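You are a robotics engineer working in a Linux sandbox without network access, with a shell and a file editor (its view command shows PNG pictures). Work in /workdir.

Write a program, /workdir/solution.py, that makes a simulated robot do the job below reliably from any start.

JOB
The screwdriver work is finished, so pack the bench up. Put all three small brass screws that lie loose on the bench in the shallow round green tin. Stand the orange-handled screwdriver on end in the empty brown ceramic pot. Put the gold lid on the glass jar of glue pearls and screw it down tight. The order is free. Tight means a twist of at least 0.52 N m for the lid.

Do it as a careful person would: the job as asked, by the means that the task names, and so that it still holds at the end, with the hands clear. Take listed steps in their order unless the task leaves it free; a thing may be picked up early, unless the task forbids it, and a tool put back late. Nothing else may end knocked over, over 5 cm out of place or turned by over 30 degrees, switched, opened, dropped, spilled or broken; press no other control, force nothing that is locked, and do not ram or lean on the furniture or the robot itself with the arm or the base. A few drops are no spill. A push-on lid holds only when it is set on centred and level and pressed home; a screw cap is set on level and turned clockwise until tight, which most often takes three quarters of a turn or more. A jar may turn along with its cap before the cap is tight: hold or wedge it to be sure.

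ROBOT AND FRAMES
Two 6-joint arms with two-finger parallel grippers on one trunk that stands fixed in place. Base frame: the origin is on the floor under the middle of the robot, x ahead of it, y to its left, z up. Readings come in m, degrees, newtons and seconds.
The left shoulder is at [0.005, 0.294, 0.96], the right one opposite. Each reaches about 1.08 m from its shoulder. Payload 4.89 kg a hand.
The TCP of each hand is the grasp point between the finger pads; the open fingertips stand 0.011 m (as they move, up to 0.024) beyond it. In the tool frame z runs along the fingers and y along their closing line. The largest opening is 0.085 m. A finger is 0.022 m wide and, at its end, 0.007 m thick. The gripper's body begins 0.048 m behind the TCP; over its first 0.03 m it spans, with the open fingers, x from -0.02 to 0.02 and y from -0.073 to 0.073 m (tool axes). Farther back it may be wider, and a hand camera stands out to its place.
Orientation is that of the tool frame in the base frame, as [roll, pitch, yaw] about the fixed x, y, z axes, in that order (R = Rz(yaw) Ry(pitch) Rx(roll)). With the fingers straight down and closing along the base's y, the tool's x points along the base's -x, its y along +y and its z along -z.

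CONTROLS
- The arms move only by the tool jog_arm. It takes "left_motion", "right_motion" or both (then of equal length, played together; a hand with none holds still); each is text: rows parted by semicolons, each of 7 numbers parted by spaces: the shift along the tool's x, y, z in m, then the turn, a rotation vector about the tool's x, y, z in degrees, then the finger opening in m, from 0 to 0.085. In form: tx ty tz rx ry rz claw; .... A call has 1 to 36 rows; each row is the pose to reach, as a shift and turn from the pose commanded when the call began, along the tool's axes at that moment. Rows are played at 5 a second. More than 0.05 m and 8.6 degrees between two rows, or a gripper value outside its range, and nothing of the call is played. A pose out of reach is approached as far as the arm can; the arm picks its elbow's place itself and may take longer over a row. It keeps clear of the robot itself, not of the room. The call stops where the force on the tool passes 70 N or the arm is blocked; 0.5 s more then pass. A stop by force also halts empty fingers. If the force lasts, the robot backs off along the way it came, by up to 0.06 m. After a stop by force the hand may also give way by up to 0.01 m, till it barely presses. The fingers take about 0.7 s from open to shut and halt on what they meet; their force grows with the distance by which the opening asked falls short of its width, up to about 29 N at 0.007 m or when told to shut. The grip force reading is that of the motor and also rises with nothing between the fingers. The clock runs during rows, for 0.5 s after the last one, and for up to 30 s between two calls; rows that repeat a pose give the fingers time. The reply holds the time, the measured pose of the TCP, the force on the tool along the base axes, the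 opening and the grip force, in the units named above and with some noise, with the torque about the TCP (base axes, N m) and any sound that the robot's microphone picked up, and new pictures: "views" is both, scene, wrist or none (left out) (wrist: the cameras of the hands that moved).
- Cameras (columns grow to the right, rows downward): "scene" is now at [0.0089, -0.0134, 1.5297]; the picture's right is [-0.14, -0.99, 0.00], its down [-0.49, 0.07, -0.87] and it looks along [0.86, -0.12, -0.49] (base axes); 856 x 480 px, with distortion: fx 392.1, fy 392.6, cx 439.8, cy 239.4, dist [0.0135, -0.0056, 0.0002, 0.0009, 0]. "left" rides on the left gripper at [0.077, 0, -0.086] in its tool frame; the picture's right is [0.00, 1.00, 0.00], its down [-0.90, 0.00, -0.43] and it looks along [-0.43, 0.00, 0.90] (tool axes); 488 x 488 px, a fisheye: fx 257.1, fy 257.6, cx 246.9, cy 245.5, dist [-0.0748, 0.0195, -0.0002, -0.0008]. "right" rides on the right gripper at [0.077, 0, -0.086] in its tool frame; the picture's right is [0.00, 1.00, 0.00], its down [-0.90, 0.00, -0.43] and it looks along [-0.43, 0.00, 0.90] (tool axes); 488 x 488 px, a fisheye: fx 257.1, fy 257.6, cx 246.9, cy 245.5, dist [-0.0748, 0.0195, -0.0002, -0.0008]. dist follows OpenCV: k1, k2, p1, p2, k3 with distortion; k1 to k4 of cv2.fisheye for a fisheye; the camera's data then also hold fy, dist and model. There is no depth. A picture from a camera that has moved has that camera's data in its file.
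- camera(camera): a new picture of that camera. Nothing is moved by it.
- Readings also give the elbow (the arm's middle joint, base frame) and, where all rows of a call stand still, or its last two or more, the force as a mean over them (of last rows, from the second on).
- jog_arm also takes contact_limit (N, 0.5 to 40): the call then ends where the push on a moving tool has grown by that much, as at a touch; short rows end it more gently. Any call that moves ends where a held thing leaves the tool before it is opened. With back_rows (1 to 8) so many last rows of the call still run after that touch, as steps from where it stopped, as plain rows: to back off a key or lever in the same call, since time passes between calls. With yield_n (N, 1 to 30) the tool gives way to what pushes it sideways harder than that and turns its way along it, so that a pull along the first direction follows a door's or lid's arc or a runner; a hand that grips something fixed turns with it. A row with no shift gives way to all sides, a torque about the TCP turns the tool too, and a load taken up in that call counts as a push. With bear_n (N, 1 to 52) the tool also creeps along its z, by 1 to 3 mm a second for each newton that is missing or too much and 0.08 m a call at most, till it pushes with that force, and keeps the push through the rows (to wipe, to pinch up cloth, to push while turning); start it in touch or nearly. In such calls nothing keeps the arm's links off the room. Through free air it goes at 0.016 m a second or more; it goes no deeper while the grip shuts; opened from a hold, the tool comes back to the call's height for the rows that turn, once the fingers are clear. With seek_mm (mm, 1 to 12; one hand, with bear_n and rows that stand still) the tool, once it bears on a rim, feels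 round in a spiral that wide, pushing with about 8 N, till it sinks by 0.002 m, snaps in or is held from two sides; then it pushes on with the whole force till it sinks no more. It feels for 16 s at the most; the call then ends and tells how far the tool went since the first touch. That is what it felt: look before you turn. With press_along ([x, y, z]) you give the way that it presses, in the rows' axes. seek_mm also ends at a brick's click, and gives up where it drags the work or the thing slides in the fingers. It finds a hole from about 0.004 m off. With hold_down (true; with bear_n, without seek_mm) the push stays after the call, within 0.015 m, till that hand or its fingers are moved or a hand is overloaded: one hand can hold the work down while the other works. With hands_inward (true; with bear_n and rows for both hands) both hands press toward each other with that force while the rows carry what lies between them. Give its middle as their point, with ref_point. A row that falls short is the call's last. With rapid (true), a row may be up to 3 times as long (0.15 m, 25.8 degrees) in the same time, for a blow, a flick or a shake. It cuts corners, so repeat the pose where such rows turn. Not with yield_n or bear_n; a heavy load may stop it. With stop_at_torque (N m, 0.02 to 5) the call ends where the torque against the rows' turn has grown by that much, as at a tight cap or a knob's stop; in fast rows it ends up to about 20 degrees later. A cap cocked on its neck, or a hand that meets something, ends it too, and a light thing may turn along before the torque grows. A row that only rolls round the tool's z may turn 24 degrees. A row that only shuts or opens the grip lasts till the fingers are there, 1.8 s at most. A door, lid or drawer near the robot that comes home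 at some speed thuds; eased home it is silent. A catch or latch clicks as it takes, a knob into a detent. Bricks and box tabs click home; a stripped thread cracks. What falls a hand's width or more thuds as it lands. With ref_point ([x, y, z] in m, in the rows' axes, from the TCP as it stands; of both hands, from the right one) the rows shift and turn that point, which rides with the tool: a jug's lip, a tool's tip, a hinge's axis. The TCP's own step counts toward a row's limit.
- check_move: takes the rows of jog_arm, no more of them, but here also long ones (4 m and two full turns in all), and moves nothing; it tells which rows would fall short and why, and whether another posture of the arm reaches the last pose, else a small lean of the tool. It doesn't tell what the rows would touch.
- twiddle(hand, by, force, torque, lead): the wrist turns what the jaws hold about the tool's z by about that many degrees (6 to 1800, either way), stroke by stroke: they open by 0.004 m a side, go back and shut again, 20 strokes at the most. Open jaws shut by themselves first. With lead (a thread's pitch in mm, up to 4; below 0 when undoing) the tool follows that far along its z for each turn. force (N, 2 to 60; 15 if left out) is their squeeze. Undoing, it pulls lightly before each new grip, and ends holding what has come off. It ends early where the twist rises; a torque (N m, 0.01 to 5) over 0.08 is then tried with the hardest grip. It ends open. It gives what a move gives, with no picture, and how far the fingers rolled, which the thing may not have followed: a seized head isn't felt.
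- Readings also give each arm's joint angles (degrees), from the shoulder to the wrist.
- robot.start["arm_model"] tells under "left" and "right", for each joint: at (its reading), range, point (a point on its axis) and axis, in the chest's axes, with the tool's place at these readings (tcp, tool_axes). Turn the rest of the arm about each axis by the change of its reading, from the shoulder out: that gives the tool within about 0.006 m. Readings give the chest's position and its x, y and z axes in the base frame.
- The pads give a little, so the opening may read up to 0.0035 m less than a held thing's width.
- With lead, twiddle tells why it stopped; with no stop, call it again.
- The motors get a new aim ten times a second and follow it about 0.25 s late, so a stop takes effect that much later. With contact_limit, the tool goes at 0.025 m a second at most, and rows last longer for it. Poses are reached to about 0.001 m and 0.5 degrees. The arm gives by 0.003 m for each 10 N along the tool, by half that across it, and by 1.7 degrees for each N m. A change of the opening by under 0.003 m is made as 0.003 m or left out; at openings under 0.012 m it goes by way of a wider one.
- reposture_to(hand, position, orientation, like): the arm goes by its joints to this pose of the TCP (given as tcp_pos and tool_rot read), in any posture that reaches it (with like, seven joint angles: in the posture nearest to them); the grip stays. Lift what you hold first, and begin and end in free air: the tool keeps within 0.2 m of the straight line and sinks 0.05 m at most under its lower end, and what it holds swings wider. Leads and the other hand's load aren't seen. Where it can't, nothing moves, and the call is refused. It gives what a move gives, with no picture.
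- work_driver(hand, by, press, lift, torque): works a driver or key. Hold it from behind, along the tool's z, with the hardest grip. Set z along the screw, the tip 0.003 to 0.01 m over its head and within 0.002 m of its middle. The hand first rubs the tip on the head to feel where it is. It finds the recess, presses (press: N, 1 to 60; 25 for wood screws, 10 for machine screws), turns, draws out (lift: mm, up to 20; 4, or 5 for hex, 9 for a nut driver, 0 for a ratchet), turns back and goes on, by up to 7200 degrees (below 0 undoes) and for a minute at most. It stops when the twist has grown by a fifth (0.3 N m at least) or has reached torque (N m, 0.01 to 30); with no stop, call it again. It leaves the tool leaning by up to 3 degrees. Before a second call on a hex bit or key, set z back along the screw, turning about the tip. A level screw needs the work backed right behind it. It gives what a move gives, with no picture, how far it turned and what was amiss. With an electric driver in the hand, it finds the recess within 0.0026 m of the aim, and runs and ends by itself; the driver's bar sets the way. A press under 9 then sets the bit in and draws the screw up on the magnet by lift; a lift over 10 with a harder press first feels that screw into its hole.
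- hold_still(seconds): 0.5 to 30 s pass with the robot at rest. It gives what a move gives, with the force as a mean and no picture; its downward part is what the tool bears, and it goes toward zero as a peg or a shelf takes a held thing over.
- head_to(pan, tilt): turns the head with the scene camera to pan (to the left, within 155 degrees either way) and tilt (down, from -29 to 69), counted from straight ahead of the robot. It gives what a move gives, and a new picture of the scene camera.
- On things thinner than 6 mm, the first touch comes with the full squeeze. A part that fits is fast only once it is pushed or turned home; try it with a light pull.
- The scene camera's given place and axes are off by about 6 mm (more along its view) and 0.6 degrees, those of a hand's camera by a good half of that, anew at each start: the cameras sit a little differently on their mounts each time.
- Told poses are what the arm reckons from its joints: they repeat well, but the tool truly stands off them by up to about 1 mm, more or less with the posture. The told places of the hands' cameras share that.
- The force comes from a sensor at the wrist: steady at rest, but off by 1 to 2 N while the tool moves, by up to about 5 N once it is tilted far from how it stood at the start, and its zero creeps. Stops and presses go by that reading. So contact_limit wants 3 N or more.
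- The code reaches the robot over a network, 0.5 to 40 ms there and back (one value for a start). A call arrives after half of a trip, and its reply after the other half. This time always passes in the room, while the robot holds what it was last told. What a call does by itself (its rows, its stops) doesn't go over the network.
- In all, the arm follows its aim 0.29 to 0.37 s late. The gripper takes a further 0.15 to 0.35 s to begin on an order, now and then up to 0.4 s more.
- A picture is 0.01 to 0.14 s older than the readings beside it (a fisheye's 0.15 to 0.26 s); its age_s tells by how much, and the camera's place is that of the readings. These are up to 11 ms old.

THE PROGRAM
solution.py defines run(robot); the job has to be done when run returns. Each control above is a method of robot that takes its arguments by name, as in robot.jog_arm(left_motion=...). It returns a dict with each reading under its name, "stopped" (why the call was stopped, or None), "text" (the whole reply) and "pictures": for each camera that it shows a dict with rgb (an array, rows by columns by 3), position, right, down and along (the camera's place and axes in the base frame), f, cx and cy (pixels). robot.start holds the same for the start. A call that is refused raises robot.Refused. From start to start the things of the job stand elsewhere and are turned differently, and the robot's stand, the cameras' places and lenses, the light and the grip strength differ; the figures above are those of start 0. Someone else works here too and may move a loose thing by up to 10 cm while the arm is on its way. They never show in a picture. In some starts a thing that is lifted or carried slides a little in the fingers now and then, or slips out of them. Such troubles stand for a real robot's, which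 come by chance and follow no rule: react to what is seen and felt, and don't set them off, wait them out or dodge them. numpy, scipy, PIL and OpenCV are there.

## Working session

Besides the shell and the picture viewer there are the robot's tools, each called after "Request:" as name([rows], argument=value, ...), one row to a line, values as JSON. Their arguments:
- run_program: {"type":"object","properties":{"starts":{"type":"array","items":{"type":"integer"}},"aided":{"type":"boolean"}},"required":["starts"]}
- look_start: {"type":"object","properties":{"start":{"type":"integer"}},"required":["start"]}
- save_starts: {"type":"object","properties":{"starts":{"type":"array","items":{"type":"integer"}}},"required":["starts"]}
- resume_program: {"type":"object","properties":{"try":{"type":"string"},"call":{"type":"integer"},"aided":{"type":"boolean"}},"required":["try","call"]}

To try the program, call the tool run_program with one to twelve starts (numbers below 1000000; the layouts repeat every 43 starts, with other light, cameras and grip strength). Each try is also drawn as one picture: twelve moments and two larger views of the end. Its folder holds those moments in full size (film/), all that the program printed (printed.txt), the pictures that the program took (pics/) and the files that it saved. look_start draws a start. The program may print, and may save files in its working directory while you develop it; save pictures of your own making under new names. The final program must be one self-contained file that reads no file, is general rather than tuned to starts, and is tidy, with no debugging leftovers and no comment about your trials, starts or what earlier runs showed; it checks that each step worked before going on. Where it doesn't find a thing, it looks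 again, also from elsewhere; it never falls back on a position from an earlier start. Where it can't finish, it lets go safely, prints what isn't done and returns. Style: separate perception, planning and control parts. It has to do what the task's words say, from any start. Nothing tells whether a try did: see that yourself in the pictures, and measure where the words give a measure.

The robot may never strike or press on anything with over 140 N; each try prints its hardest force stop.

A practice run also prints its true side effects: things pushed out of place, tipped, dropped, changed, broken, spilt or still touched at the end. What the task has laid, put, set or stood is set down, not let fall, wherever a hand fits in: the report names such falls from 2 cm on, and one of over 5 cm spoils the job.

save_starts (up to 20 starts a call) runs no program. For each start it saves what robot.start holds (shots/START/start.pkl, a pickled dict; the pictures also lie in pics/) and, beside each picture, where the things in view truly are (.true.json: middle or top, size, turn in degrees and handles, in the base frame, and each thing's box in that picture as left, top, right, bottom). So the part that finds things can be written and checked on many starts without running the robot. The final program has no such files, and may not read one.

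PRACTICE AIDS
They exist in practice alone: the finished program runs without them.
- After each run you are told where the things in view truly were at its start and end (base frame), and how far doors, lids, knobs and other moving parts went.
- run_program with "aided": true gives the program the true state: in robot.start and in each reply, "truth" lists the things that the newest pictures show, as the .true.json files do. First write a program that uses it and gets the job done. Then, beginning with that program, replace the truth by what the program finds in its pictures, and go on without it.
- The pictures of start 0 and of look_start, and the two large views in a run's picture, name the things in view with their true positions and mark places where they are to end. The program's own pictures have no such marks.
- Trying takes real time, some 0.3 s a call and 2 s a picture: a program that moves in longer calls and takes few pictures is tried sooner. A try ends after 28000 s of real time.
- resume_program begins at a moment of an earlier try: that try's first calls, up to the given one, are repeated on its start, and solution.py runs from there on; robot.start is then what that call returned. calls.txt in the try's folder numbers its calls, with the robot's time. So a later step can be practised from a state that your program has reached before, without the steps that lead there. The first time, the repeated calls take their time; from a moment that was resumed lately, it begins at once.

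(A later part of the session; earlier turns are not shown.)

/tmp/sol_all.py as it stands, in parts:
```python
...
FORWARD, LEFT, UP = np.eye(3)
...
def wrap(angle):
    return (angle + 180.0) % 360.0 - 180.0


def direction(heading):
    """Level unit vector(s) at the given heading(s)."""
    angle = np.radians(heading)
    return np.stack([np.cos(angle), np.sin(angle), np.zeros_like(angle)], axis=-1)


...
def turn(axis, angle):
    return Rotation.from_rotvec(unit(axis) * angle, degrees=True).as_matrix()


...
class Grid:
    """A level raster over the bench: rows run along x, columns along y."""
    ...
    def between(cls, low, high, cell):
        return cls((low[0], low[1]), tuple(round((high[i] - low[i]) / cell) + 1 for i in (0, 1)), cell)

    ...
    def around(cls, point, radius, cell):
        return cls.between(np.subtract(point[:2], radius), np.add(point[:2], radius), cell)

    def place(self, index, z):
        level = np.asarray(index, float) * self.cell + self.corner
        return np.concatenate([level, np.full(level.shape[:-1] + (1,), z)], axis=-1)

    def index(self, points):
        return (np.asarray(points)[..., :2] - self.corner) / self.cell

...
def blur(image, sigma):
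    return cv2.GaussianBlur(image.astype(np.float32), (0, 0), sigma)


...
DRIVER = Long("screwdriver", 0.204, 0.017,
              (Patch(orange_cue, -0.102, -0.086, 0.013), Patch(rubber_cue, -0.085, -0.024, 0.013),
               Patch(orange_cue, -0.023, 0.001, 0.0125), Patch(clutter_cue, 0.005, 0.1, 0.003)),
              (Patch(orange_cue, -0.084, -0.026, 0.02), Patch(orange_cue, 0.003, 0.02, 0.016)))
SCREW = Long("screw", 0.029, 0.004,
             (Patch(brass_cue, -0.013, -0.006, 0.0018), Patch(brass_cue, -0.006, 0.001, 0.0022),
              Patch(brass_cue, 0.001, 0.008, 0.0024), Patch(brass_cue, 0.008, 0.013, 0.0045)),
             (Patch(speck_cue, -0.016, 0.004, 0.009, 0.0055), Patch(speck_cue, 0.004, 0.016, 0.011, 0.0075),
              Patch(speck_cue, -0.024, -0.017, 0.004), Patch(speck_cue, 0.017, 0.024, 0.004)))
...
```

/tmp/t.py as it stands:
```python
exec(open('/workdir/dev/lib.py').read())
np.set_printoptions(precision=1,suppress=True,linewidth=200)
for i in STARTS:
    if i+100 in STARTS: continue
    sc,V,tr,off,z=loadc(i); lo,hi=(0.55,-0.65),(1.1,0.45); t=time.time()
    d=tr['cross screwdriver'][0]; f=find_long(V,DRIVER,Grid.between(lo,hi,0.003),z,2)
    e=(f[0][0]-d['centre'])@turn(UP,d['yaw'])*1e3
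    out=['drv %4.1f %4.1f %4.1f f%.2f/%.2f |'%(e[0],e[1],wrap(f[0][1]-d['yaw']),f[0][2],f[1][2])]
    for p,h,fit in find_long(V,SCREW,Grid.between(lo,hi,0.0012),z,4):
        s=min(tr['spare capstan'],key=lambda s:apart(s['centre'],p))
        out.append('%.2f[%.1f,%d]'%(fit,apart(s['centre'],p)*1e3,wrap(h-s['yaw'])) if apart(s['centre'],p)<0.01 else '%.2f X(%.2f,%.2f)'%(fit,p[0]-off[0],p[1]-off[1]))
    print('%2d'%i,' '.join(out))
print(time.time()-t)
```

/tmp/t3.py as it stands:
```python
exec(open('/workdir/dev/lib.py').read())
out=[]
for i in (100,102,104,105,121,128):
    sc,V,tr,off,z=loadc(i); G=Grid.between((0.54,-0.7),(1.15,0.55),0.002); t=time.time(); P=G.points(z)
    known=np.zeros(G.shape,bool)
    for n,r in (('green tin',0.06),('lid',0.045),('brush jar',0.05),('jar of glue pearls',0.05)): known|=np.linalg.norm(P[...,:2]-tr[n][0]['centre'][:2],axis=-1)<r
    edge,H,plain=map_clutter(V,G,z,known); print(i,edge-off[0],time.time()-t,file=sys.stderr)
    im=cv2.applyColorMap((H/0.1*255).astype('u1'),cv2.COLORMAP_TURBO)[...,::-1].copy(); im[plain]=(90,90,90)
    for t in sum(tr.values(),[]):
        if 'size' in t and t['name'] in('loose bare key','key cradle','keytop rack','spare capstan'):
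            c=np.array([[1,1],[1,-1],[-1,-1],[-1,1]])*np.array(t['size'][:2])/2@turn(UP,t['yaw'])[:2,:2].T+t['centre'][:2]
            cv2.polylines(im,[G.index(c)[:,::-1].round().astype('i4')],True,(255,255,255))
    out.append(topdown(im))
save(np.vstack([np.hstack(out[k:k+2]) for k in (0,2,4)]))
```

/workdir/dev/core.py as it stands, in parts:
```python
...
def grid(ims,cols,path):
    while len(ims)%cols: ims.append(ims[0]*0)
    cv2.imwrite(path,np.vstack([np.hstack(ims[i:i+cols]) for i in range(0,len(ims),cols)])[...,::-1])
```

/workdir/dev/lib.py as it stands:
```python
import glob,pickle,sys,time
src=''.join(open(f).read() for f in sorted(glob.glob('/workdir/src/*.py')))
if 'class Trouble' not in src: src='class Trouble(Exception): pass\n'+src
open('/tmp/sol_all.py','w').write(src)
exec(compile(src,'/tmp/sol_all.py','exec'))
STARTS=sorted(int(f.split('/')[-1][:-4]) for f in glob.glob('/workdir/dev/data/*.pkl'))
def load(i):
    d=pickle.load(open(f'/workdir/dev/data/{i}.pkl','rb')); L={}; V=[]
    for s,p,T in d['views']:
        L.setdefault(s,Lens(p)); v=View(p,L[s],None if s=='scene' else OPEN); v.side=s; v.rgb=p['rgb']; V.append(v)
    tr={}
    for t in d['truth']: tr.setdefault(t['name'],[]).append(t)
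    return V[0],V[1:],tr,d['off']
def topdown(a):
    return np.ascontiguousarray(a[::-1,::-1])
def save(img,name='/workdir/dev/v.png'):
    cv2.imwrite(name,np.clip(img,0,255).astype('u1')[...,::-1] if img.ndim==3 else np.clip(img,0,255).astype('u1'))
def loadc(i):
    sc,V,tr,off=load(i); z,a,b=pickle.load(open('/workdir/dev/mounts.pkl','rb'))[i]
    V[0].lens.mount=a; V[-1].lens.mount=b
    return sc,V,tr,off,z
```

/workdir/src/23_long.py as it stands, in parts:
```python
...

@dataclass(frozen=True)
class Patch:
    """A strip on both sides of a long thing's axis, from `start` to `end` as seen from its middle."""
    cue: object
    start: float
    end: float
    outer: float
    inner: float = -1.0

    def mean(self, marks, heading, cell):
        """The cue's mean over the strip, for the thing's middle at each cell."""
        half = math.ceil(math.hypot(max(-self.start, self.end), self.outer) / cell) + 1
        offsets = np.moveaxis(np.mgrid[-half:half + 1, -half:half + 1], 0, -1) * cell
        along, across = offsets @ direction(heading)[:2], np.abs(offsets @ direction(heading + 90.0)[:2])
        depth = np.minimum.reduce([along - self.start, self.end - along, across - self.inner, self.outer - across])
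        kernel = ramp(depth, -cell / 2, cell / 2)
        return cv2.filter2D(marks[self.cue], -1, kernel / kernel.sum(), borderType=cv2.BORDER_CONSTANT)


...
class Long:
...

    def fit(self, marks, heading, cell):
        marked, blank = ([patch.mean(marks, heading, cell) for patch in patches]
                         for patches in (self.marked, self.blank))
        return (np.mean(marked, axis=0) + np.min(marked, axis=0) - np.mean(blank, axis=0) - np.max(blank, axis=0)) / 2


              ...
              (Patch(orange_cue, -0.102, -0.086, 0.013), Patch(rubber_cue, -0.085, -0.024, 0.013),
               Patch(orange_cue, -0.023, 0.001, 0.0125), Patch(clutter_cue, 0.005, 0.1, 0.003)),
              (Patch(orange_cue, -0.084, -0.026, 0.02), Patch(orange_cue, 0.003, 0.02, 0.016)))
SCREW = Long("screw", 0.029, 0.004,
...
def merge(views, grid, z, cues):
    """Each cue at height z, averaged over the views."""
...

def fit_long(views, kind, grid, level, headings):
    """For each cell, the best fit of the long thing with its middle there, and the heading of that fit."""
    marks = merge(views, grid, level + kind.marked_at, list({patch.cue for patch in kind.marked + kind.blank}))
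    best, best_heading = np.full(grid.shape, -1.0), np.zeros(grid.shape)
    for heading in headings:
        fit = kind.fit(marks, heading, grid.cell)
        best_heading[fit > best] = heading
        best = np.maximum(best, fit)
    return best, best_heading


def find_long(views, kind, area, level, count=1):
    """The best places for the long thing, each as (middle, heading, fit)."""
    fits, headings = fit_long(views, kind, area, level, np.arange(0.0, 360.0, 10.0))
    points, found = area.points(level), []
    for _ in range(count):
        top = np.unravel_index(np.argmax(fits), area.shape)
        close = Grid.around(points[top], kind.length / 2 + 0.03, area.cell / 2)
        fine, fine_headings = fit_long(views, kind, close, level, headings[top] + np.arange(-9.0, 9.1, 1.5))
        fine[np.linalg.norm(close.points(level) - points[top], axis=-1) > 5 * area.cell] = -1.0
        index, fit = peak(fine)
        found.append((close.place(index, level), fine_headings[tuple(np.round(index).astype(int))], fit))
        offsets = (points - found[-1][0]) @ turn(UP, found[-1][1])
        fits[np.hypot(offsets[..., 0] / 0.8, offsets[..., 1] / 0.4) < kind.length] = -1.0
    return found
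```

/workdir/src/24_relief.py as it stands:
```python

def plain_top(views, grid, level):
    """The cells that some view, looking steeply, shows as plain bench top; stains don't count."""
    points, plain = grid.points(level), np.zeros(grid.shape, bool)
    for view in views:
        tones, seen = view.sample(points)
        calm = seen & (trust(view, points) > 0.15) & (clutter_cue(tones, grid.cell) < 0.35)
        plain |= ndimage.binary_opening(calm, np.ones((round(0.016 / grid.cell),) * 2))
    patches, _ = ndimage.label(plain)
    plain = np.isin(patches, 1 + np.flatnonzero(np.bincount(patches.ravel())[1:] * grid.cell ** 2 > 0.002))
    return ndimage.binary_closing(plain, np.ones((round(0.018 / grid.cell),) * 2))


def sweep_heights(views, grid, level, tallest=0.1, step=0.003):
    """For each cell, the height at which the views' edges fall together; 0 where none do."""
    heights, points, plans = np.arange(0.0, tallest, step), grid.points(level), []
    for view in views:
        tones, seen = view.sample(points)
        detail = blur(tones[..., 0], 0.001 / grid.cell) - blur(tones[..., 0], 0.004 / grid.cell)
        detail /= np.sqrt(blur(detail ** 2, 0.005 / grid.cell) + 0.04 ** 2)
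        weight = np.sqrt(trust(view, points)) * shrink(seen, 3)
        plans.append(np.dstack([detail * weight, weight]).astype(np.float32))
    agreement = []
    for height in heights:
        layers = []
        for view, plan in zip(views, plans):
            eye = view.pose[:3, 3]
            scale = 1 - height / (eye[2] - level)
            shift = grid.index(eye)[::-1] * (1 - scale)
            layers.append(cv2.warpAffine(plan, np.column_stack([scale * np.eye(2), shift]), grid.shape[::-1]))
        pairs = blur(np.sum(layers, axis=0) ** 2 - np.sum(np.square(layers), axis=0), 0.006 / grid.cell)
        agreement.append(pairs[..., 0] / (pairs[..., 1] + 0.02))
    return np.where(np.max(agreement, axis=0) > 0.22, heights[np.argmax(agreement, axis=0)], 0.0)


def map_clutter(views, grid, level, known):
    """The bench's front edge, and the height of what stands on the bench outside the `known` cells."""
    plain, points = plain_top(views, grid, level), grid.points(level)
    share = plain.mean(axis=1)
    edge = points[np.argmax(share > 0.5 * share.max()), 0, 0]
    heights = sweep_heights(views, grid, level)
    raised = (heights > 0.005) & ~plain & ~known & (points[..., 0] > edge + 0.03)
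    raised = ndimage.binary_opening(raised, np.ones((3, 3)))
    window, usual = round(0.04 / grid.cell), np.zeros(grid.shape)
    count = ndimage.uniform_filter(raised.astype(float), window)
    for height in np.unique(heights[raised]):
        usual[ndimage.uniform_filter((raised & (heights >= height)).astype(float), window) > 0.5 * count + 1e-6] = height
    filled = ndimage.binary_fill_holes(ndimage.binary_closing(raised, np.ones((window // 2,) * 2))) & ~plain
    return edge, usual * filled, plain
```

```bash
kill -- -$(cat /tmp/bash_jobs.1000/8bcfb4123be8/pid); cd /workdir && python3 - <<'EOF'
s=open('src/23_long.py').read()
a=s.index('    def mean(self, marks'); b=s.index('@dataclass(frozen=True)\nclass Long')
s=s[:a]+'''    def mean(self, marks, grid, middles, heading):
        """The cue's mean over the strip, for each of the places given for the thing's middle."""
        along = np.linspace(self.start, self.end, 11)[1::2]
        across = np.linspace(self.inner, self.outer, 5)[1::2]
        offsets = (along[:, None, None] * direction(heading)
                   + np.concatenate([-across, across])[:, None] * direction(heading + 90.0)).reshape(-1, 3)
        where = grid.index(middles[:, None] + offsets)[..., ::-1].astype(np.float32)
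        return cv2.remap(marks[self.cue], where, None, cv2.INTER_LINEAR).mean(axis=1)


'''+s[b:]
s=s.replace('inner: float = -1.0','inner: float = 0.0')
s=s.replace('''    def fit(self, marks, heading, cell):
        marked, blank = ([patch.mean(marks, heading, cell) for patch in patches]
''','''    def fit(self, marks, grid, middles, heading):
        marked, blank = ([patch.mean(marks, grid, middles, heading) for patch in patches]
''')
a=s.index('def fit_long')
s=s[:a]+'''def find_long(views, kind, area, level, count=1):
    """The best places for the long thing on the level, each as (middle, heading, fit)."""
    cues = list({patch.cue for patch in kind.marked + kind.blank})
    marks = merge(views, area, level + kind.marked_at, cues)
    marks = {cue: blur(mark, kind.length / 50 / area.cell) for cue, mark in marks.items()}
    at_middle = next(patch.cue for patch in kind.marked if patch.start < 0 < patch.end)
    strongest = np.argsort(marks[at_middle], axis=None)[-30000:]
    middles = area.points(level).reshape(-1, 3)[strongest[marks[at_middle].flat[strongest] > 0.1]]
    headings = np.arange(0.0, 360.0, 10.0)
    fits = np.array([kind.fit(marks, area, middles, heading) for heading in headings]) if len(middles) else None
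    found = []
    while len(middles) and len(found) < count:
        row, column = np.unravel_index(np.argmax(fits), fits.shape)
        near = Grid.around(middles[column], 2 * area.cell, area.cell / 3).points(level).reshape(-1, 3)
        turns = headings[row] + np.arange(-8.0, 8.1, 1.0)
        fine = np.array([kind.fit(marks, area, near, heading) for heading in turns])
        row, column = np.unravel_index(np.argmax(fine), fine.shape)
        found.append((near[column], wrap(turns[row]), float(fine[row, column])))
        offsets = (middles - near[column]) @ turn(UP, turns[row])
        others = np.hypot(offsets[:, 0] / 0.8, offsets[:, 1] / 0.3) > kind.length
        middles, fits = middles[others], fits[:, others]
    return sorted(found, key=lambda place: -place[2])
'''
open('src/23_long.py','w').write(s)
s=open('src/24_relief.py').read()
a=s.index('def plain_top'); b=s.index('def sweep_heights')
s=s[:a]+s[b:]
a=s.index('def map_clutter')
s=s[:a]+'''def map_clutter(views, grid, level, known):
    """The bench's front edge, and the height of what stands on the bench outside the `known` cells."""
    points = grid.points(level)
    clutter = merge(views, grid, level, [clutter_cue])[clutter_cue]
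    edge = points[np.argmax(np.median(clutter, axis=1) < 0.3), 0, 0]
    heights = sweep_heights(views, grid, level)
    raised = (heights > 0.005) & (blur(clutter, 0.006 / grid.cell) > 0.22) & ~known & (points[..., 0] > edge + 0.03)
    raised = ndimage.binary_opening(raised, np.ones((3, 3)))
    window, usual = round(0.04 / grid.cell), np.zeros(grid.shape)
    count = ndimage.uniform_filter(raised.astype(float), window)
    for height in np.unique(heights[raised]):
        usual[ndimage.uniform_filter((raised & (heights >= height)).astype(float), window) > 0.5 * count + 1e-6] = height
    filled = ndimage.binary_fill_holes(ndimage.binary_closing(raised, np.ones((window // 3,) * 2)))
    return edge, usual * filled, blur(clutter, 0.006 / grid.cell) < 0.22
'''
open('src/24_relief.py','w').write(s)
EOF
export OMP_NUM_THREADS=1; python3 /tmp/t3.py & timeout 500 python3 -u /tmp/t.py; wait
```

```text
 3 drv -0.4  2.0  2.0 f0.46/0.15 | 0.86[0.8,-6] 0.84[3.1,2] 0.82[2.6,1] 0.60 X(0.97,-0.57)
 7 drv  2.0  2.0  1.0 f0.45/0.14 | 0.81[1.5,-5] 0.77[1.2,-1] 0.74[0.6,2] 0.57 X(0.75,0.26)
 8 drv -107.8 -4.5 -177.0 f0.66/0.15 | 0.82[0.4,-1] 0.77[0.2,-3] 0.76[0.0,-2] 0.63 X(0.93,0.23)
10 drv -106.8  3.3 178.0 f0.64/0.16 | 0.65[2.6,0] 0.64[2.8,2] 0.58 X(0.94,0.23) 0.58[2.3,3]
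11 drv -0.1  9.5  9.0 f0.56/0.18 | 0.91[1.4,-3] 0.88[1.2,-1] 0.86[1.3,1] 0.59 X(0.94,0.23)
12 drv -107.1  3.8 178.0 f0.70/0.22 | 0.72[0.7,-1] 0.71[2.1,-1] 0.66[2.4,-2] 0.59 X(0.94,0.23)
14 drv -112.1  0.4 179.0 f0.66/0.17 | 0.73[3.7,6] 0.63[2.5,-2] 0.60 X(0.94,0.16) 0.59 X(0.66,-0.34)
16 drv  2.0  2.0  1.0 f0.47/0.20 | 0.88[1.5,4] 0.87[2.2,2] 0.68[2.0,3] 0.54 X(0.97,-0.56)
17 drv -108.7 -2.7 -178.0 f0.64/0.15 | 0.90[2.2,0] 0.89[3.9,2] 0.77[1.8,-2] 0.64 X(0.90,0.23)
18 drv -1.8 -3.1 -6.0 f0.65/0.17 | 0.86[1.6,1] 0.61[1.6,0] 0.61 X(0.75,0.26) 0.59 X(0.90,0.23)
20 drv -109.4  4.7 176.0 f0.62/0.22 | 0.85[1.6,1] 0.70[1.7,-2] 0.59 X(1.13,-0.17) 0.56 X(1.12,-0.10)
22 drv  3.1  0.7 -1.0 f0.60/0.19 | 0.79[1.7,0] 0.78[1.0,-2] 0.70[1.6,-3] 0.68 X(1.05,-0.58)
25 drv -109.0  5.2 174.0 f0.59/0.19 | 0.81[0.8,0] 0.81[1.3,2] 0.63[5.7,-6] 0.62 X(1.06,-0.58)
27 drv -107.0 -1.5 -179.0 f0.67/0.13 | 0.90[2.0,0] 0.89[1.8,0] 0.79[1.4,5] 0.60 X(0.63,-0.34)
100 drv  0.1 -10.2 -13.0 f0.55/0.19 | 0.81[2.1,3] 0.77[1.7,-3] 0.74[0.3,-2] 0.64 X(0.89,-0.27)
101 drv -108.6 -14.4 -167.0 f0.44/0.21 | 0.71[1.0,3] 0.62[2.0,-5] 0.49 X(0.75,0.23) 0.48 X(0.95,-0.61)
102 drv  1.2 -1.9 -2.0 f0.43/0.19 | 0.82[1.6,0] 0.78[4.4,3] 0.63[1.8,10] 0.56 X(0.91,0.48)
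104 drv  2.0 -1.0  0.0 f0.40/0.20 | 0.61[2.2,3] 0.56 X(0.98,-0.57) 0.54[4.3,9] 0.52 X(0.95,-0.58)
105 drv -108.8  2.4 178.0 f0.63/0.21 | 0.84[1.0,0] 0.76[0.7,0] 0.58 X(1.02,-0.54) 0.54 X(0.79,0.23)
115 drv -0.2 -2.0 -2.0 f0.43/0.17 | 0.78[1.1,2] 0.72[2.8,-5] 0.65[1.8,-1] 0.51 X(0.95,-0.61)
121 drv  1.1 -0.9 -1.0 f0.37/0.20 | 0.63 X(1.06,-0.61) 0.57 X(0.95,-0.61) 0.56[2.9,-3] 0.55[0.6,4]
123 drv -104.0 16.0 161.0 f0.42/0.19 | 0.74[0.6,0] 0.71[2.8,2] 0.65[2.0,1] 0.52 X(0.76,0.22)
128 drv -107.9 -5.6 -175.0 f0.62/0.22 | 0.89[1.3,-2] 0.76[1.6,0] 0.57 X(0.95,-0.60) 0.57[5.3,-12]
129 drv -106.0 -12.0 -166.0 f0.46/0.19 | 0.77[0.8,2] 0.72[2.5,3] 0.67[1.3,-3] 0.58 X(1.06,-0.60)
8.142503023147583100 0.6300000000000001 2.5947389602661133
102 0.6300000000000001 2.250922679901123
104 0.6300000000000001 2.0989315509796143
105 0.632 2.2694733142852783
121 0.624 2.4355216026306152
128 0.632 2.3819000720977783
```

```bash
cd /workdir && cat > /tmp/t4.py <<'EOF'
exec(open('/workdir/dev/lib.py').read())
sc,V,tr,off,z=loadc(8); G=Grid.between((0.55,-0.65),(1.1,0.45),0.003); k=DRIVER
cues=list({p.cue for p in k.marked+k.blank}); m=merge(V,G,z+0.017,cues); m={c:blur(x,1.36) for c,x in m.items()}
d=tr['cross screwdriver'][0]; print(d)
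f=find_long(V,DRIVER,G,z)[0]; print(f)
for c,h in ((np.array(d['centre']),d['yaw']),f[:2]):
    print([round(float(p.mean(m,G,c[None],h)[0]),2) for p in k.marked+k.blank])
EOF
python3 /tmp/t4.py
```

```text
{'name': 'cross screwdriver', 'centre': [0.661, 0.135, 0.95], 'size': [0.204, 0.034, 0.031], 'yaw': -79.0, 'tilt': 0, 'foot_top_z': [0.935, 0.966], 'handles': [[0.65, 0.19, 0.95]]}
(array([0.636     , 0.24      , 0.93502027]), np.float64(104.0), 0.660422682762146)
[0.71, 0.72, 0.81, 0.33, 0.03, 0.09]
[0.85, 0.75, 0.61, 0.89, 0.03, 0.03]
```

View /workdir/dev/v.png

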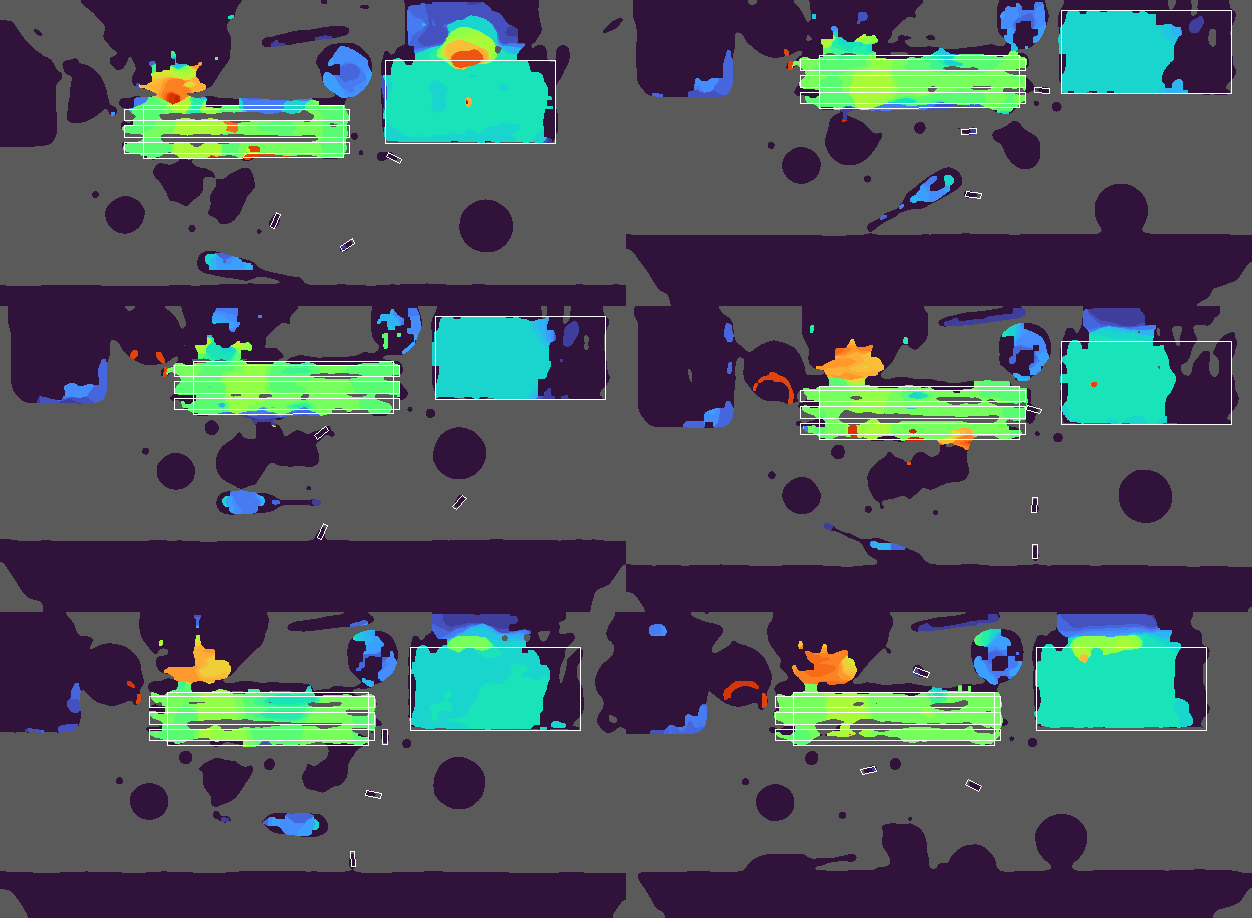

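```bash
cd /workdir && python3 - <<'EOF'
s=open('src/23_long.py').read()
s=s.replace('def find_long(views, kind, area, level, count=1):\n    """The best places for the long thing on the level, each as (middle, heading, fit)."""',
 'def find_long(views, kind, area, level, count=1, allowed=True):\n    """The best places for the long thing among the allowed cells, each as (middle, heading, fit)."""')
a=s.index('    marks = {cue: blur('); b=s.index('    fits = np.array(')
s=s[:a]+'''    promise = marks[next(patch.cue for patch in kind.marked if patch.start < 0 < patch.end)] * allowed
    strongest = np.argsort(promise, axis=None)[-30000:]
    middles = area.points(level).reshape(-1, 3)[strongest[promise.flat[strongest] > 0.2]]
    step = math.degrees(0.005 / kind.length)
    headings = np.arange(0.0, 360.0, step)
'''+s[b:]
s=s.replace("np.arange(-8.0, 8.1, 1.0)","np.linspace(-step, step, 13)")
s=s.replace("Patch(clutter_cue, 0.005, 0.1, 0.003))","Patch(speck_cue, 0.005, 0.1, 0.0025))")
s=s.replace("Patch(orange_cue, 0.003, 0.02, 0.016)))","Patch(orange_cue, 0.003, 0.012, 0.016),\n               Patch(speck_cue, 0.02, 0.1, 0.012, 0.007)))")
open('src/23_long.py','w').write(s)
EOF
cat > /tmp/t5.py <<'EOF'
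exec(open('/workdir/dev/lib.py').read())
import os; os.makedirs('/tmp/cache',exist_ok=True)
for i in STARTS[int(sys.argv[1])::2]:
    sc,V,tr,off,z=loadc(i); lo,hi=(0.55,-0.65),(1.1,0.45)
    G2=Grid.between(lo,hi,0.002); G=Grid.between(lo,hi,0.001)
    def known(G,m):
        P=G.points(z); k=np.zeros(G.shape,bool)
        for n,r in (('green tin',0.044),('lid',0.029),('brush jar',0.03),('jar of glue pearls',0.034)): k|=np.linalg.norm(P[...,:2]-tr[n][0]['centre'][:2],axis=-1)<r+m
        d=tr['cross screwdriver'][0]; o=(P-d['centre'])@turn(UP,d['yaw']); k|=(abs(o[...,0])<0.102+m)&(abs(o[...,1])<np.where(o[...,0]<0.005,0.017,0.003)+m)
        return k
    edge,H,plain=map_clutter(V,G2,z,known(G2,0.015))
    allowed=~known(G,0.004)&(cv2.resize(H,G.shape[::-1])<0.008)&(G.points(z)[...,0]>edge)
    m=merge(V,G,z+0.004,[brass_cue,speck_cue,clutter_cue])
    d=tr['cross screwdriver'][0]; t=time.time(); f=find_long(V,DRIVER,G,z,2); e=(f[0][0]-d['centre'])@turn(UP,d['yaw'])*1e3
    print(i,'%.1f %.1f %.1f f%.2f/%.2f'%(e[0],e[1],wrap(f[0][1]-d['yaw']),f[0][2],f[-1][2]),end=' | ')
    pickle.dump(({k.__name__:v.astype('f2') for k,v in m.items()},allowed,edge,H,plain),open(f'/tmp/cache/{i}.pkl','wb'))
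print(time.time()-t)
EOF
export OMP_NUM_THREADS=1; python3 /tmp/t5.py 0 & python3 /tmp/t5.py 1; wait
```

```text
0 0.9 3.6 1.3 f0.59/0.18 | 2 0.5 -1.1 -3.3 f0.65/0.13 | 4 -0.3 0.7 1.3 f0.73/0.14 | 7 1.7 3.0 0.1 f0.68/0.13 | 10 -0.1 -3.4 -1.9 f0.62/0.13 | 12 2.2 -4.0 -2.9 f0.63/0.16 | 15 -0.7 -2.6 -2.7 f0.62/0.14 | 17 0.0 1.8 1.0 f0.69/0.15 | 20 2.2 3.6 1.7 f0.59/0.16 | 22 2.5 0.4 1.7 f0.62/0.14 | 25 0.6 2.3 0.8 f0.63/0.13 | 28 2.1 4.5 2.8 f0.72/0.11 | 100 -1.6 1.0 0.4 f0.58/0.15 | 102 1.0 -1.0 -2.6 f0.53/0.14 | 105 -0.9 -0.4 -1.5 f0.53/0.13 | 121 0.7 -1.0 -0.4 f0.49/0.09 | 128 0.8 0.9 2.1 f0.63/0.12 | 13.072922945022583
1 -1.7 1.3 0.1 f0.60/0.13 | 3 -2.2 0.9 2.4 f0.62/0.11 | 5 -0.1 -3.3 -1.8 f0.57/0.16 | 8 2.3 3.3 0.3 f0.59/0.11 | 11 -0.9 -1.8 -2.0 f0.60/0.13 | 14 -4.1 0.1 2.1 f0.54/0.12 | 16 2.3 2.7 0.6 f0.65/0.15 | 18 -0.6 4.0 0.8 f0.49/0.12 | 21 0.8 -1.6 -1.3 f0.61/0.15 | 23 0.3 -2.3 -2.0 f0.64/0.17 | 27 1.9 2.2 0.5 f0.64/0.18 | 29 1.3 2.7 0.3 f0.73/0.16 | 101 -1.4 0.1 -0.6 f0.52/0.10 | 104 -0.0 -0.7 0.3 f0.53/0.11 | 115 -1.4 -0.8 -1.3 f0.55/0.16 | 123 1.3 -1.7 -1.1 f0.58/0.16 | 129 1.3 -0.3 0.1 f0.59/0.16 | 17.408814191818237
```

```bash
cd /workdir && cat > /tmp/t6.py <<'EOF'
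exec(open('/workdir/dev/lib.py').read())
G=Grid.between((0.55,-0.65),(1.1,0.45),0.001)
B,S,C=brass_cue,speck_cue,clutter_cue
marked=SCREW.marked
bl={'side':lambda c:(Patch(c,-0.016,0.004,0.009,0.0055),Patch(c,0.004,0.016,0.011,0.0075)),'end':lambda c:(Patch(c,-0.024,-0.017,0.004),Patch(c,0.017,0.024,0.004)),
    'far':lambda c:(Patch(c,-0.025,0.025,0.022,0.011),)}
P=list(marked)+[p for c in (S,C,B) for k in bl for p in bl[k](c)]
R={}
for i in STARTS:
    m,allowed,edge,H,plain=pickle.load(open(f'/tmp/cache/{i}.pkl','rb')); m={globals()[k]:v.astype('f4') for k,v in m.items()}
    tr=[t for t in pickle.load(open(f'/workdir/dev/data/{i}.pkl','rb'))['truth'] if t['name']=='spare capstan']
    mid=G.points(0)[(m[B]*allowed)>0.3][::2]
    hs=np.arange(0,360,10.)
    base=np.array([np.mean([p.mean(m,G,mid,h) for p in marked],0) for h in hs]); a,b=np.nonzero(base>0.4)
    F=np.zeros((len(a),len(P)),'f4')
    for k,h in enumerate(hs):
        if (a==k).any(): F[a==k]=np.array([p.mean(m,G,mid[b[a==k]],h) for p in P]).T
    d=np.array([np.linalg.norm(mid[b][:,:2]-t['centre'][:2],axis=1) for t in tr])
    R[i]=(F,d,mid[b])
pickle.dump(R,open('/tmp/feat.pkl','wb'))
EOF
python3 /tmp/t6.py; cat > /tmp/t7.py <<'EOF'
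import pickle,numpy as np,itertools
R=pickle.load(open('/tmp/feat.pkl','rb'))
def ev(f,show=False):
    T=[];X=[]
    for i,(F,d,p) in R.items():
        s=f(F); t=[s[x<0.006].max() if (x<0.006).any() else -1 for x in d]; o=d.min(0)>0.024; x=s[o].max(); T.append(t); X.append(x)
        if show and min(t)<x+0.08: print(i,np.round(t,2),'%.2f'%x,p[o][s[o].argmax()].round(2)[:2])
    T=np.array(T);X=np.array(X); m=T-X[:,None]
    return (m<0).sum(),np.mean(np.minimum(m,0.25)).round(3),np.percentile(T,[3,10,50]).round(2),np.percentile(X,[50,100]).round(2)
def mk(c,ws,we,wm,wf,cf):
    o=4+5*c
    return lambda F:(F[:,:4].mean(1)+F[:,:4].min(1))/2-ws*F[:,o:o+2].mean(1)-we*F[:,o+2:o+4].mean(1)-wm*F[:,o:o+4].max(1)-wf*F[:,4+5*cf+4]
res=[]
for a in itertools.product((0,1,2),(0.25,0.5,0.8),(0.1,0.25,0.5),(0,0.25,0.5),(0,0.3,0.6),(0,1)):
    r=ev(mk(*a)); res.append((r[1],a,r))
res.sort(key=lambda x:-x[0])
for r in res[:6]: print(r[1:])
print(ev(mk(0,.25,.25,.5,0,0)))
ev(mk(*res[0][1]),True)
EOF
python3 /tmp/t7.py
```

```text
Still running in the background as job /tmp/bash_jobs.1000/5bf8fefbd8aa (pid 3150).
```

```bash
for k in $(seq 50); do [ -f /tmp/bash_jobs.1000/5bf8fefbd8aa/rc ] && break; sleep 10; done; cat /tmp/bash_jobs.1000/5bf8fefbd8aa/std*
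```

```text
((1, 0.8, 0.25, 0.5, 0.6, 1), (np.int64(7), np.float64(0.191), array([0.18, 0.34, 0.69]), array([0.27, 0.42])))
((1, 0.8, 0.5, 0.25, 0.6, 1), (np.int64(7), np.float64(0.191), array([0.23, 0.38, 0.7 ]), array([0.29, 0.47])))
((1, 0.5, 0.25, 0.5, 0.6, 1), (np.int64(7), np.float64(0.19), array([0.2 , 0.37, 0.71]), array([0.29, 0.45])))
((1, 0.8, 0.1, 0.5, 0.6, 1), (np.int64(7), np.float64(0.19), array([0.2 , 0.39, 0.7 ]), array([0.29, 0.42])))
((2, 0.5, 0.5, 0.5, 0.6, 1), (np.int64(8), np.float64(0.19), array([0.21, 0.42, 0.7 ]), array([0.36, 0.46])))
((1, 0.8, 0.5, 0.5, 0.6, 1), (np.int64(7), np.float64(0.189), array([0.13, 0.3 , 0.69]), array([0.25, 0.42])))
(np.int64(22), np.float64(0.106), array([0.29, 0.53, 0.75]), array([0.58, 0.7 ]))
2 [0.84 0.55 0.2 ] 0.32 [ 0.9  -0.04]
4 [0.41 0.34 0.6 ] 0.35 [0.99 0.11]
5 [ 0.79  0.89 -0.06] 0.25 [ 0.91 -0.33]
12 [0.2  0.53 0.59] 0.26 [0.92 0.09]
15 [0.81 0.3  0.72] 0.22 [ 0.83 -0.26]
20 [0.31 0.39 0.88] 0.27 [0.93 0.45]
21 [0.18 0.69 0.53] 0.35 [0.74 0.12]
29 [ 0.74  0.64 -1.  ] 0.23 [0.84 0.12]
104 [0.34 0.16 0.62] 0.28 [ 0.96 -0.64]
105 [0.71 0.83 0.27] 0.25 [ 0.91 -0.64]
121 [0.49 0.58 0.53] 0.42 [ 1.06 -0.61]
```

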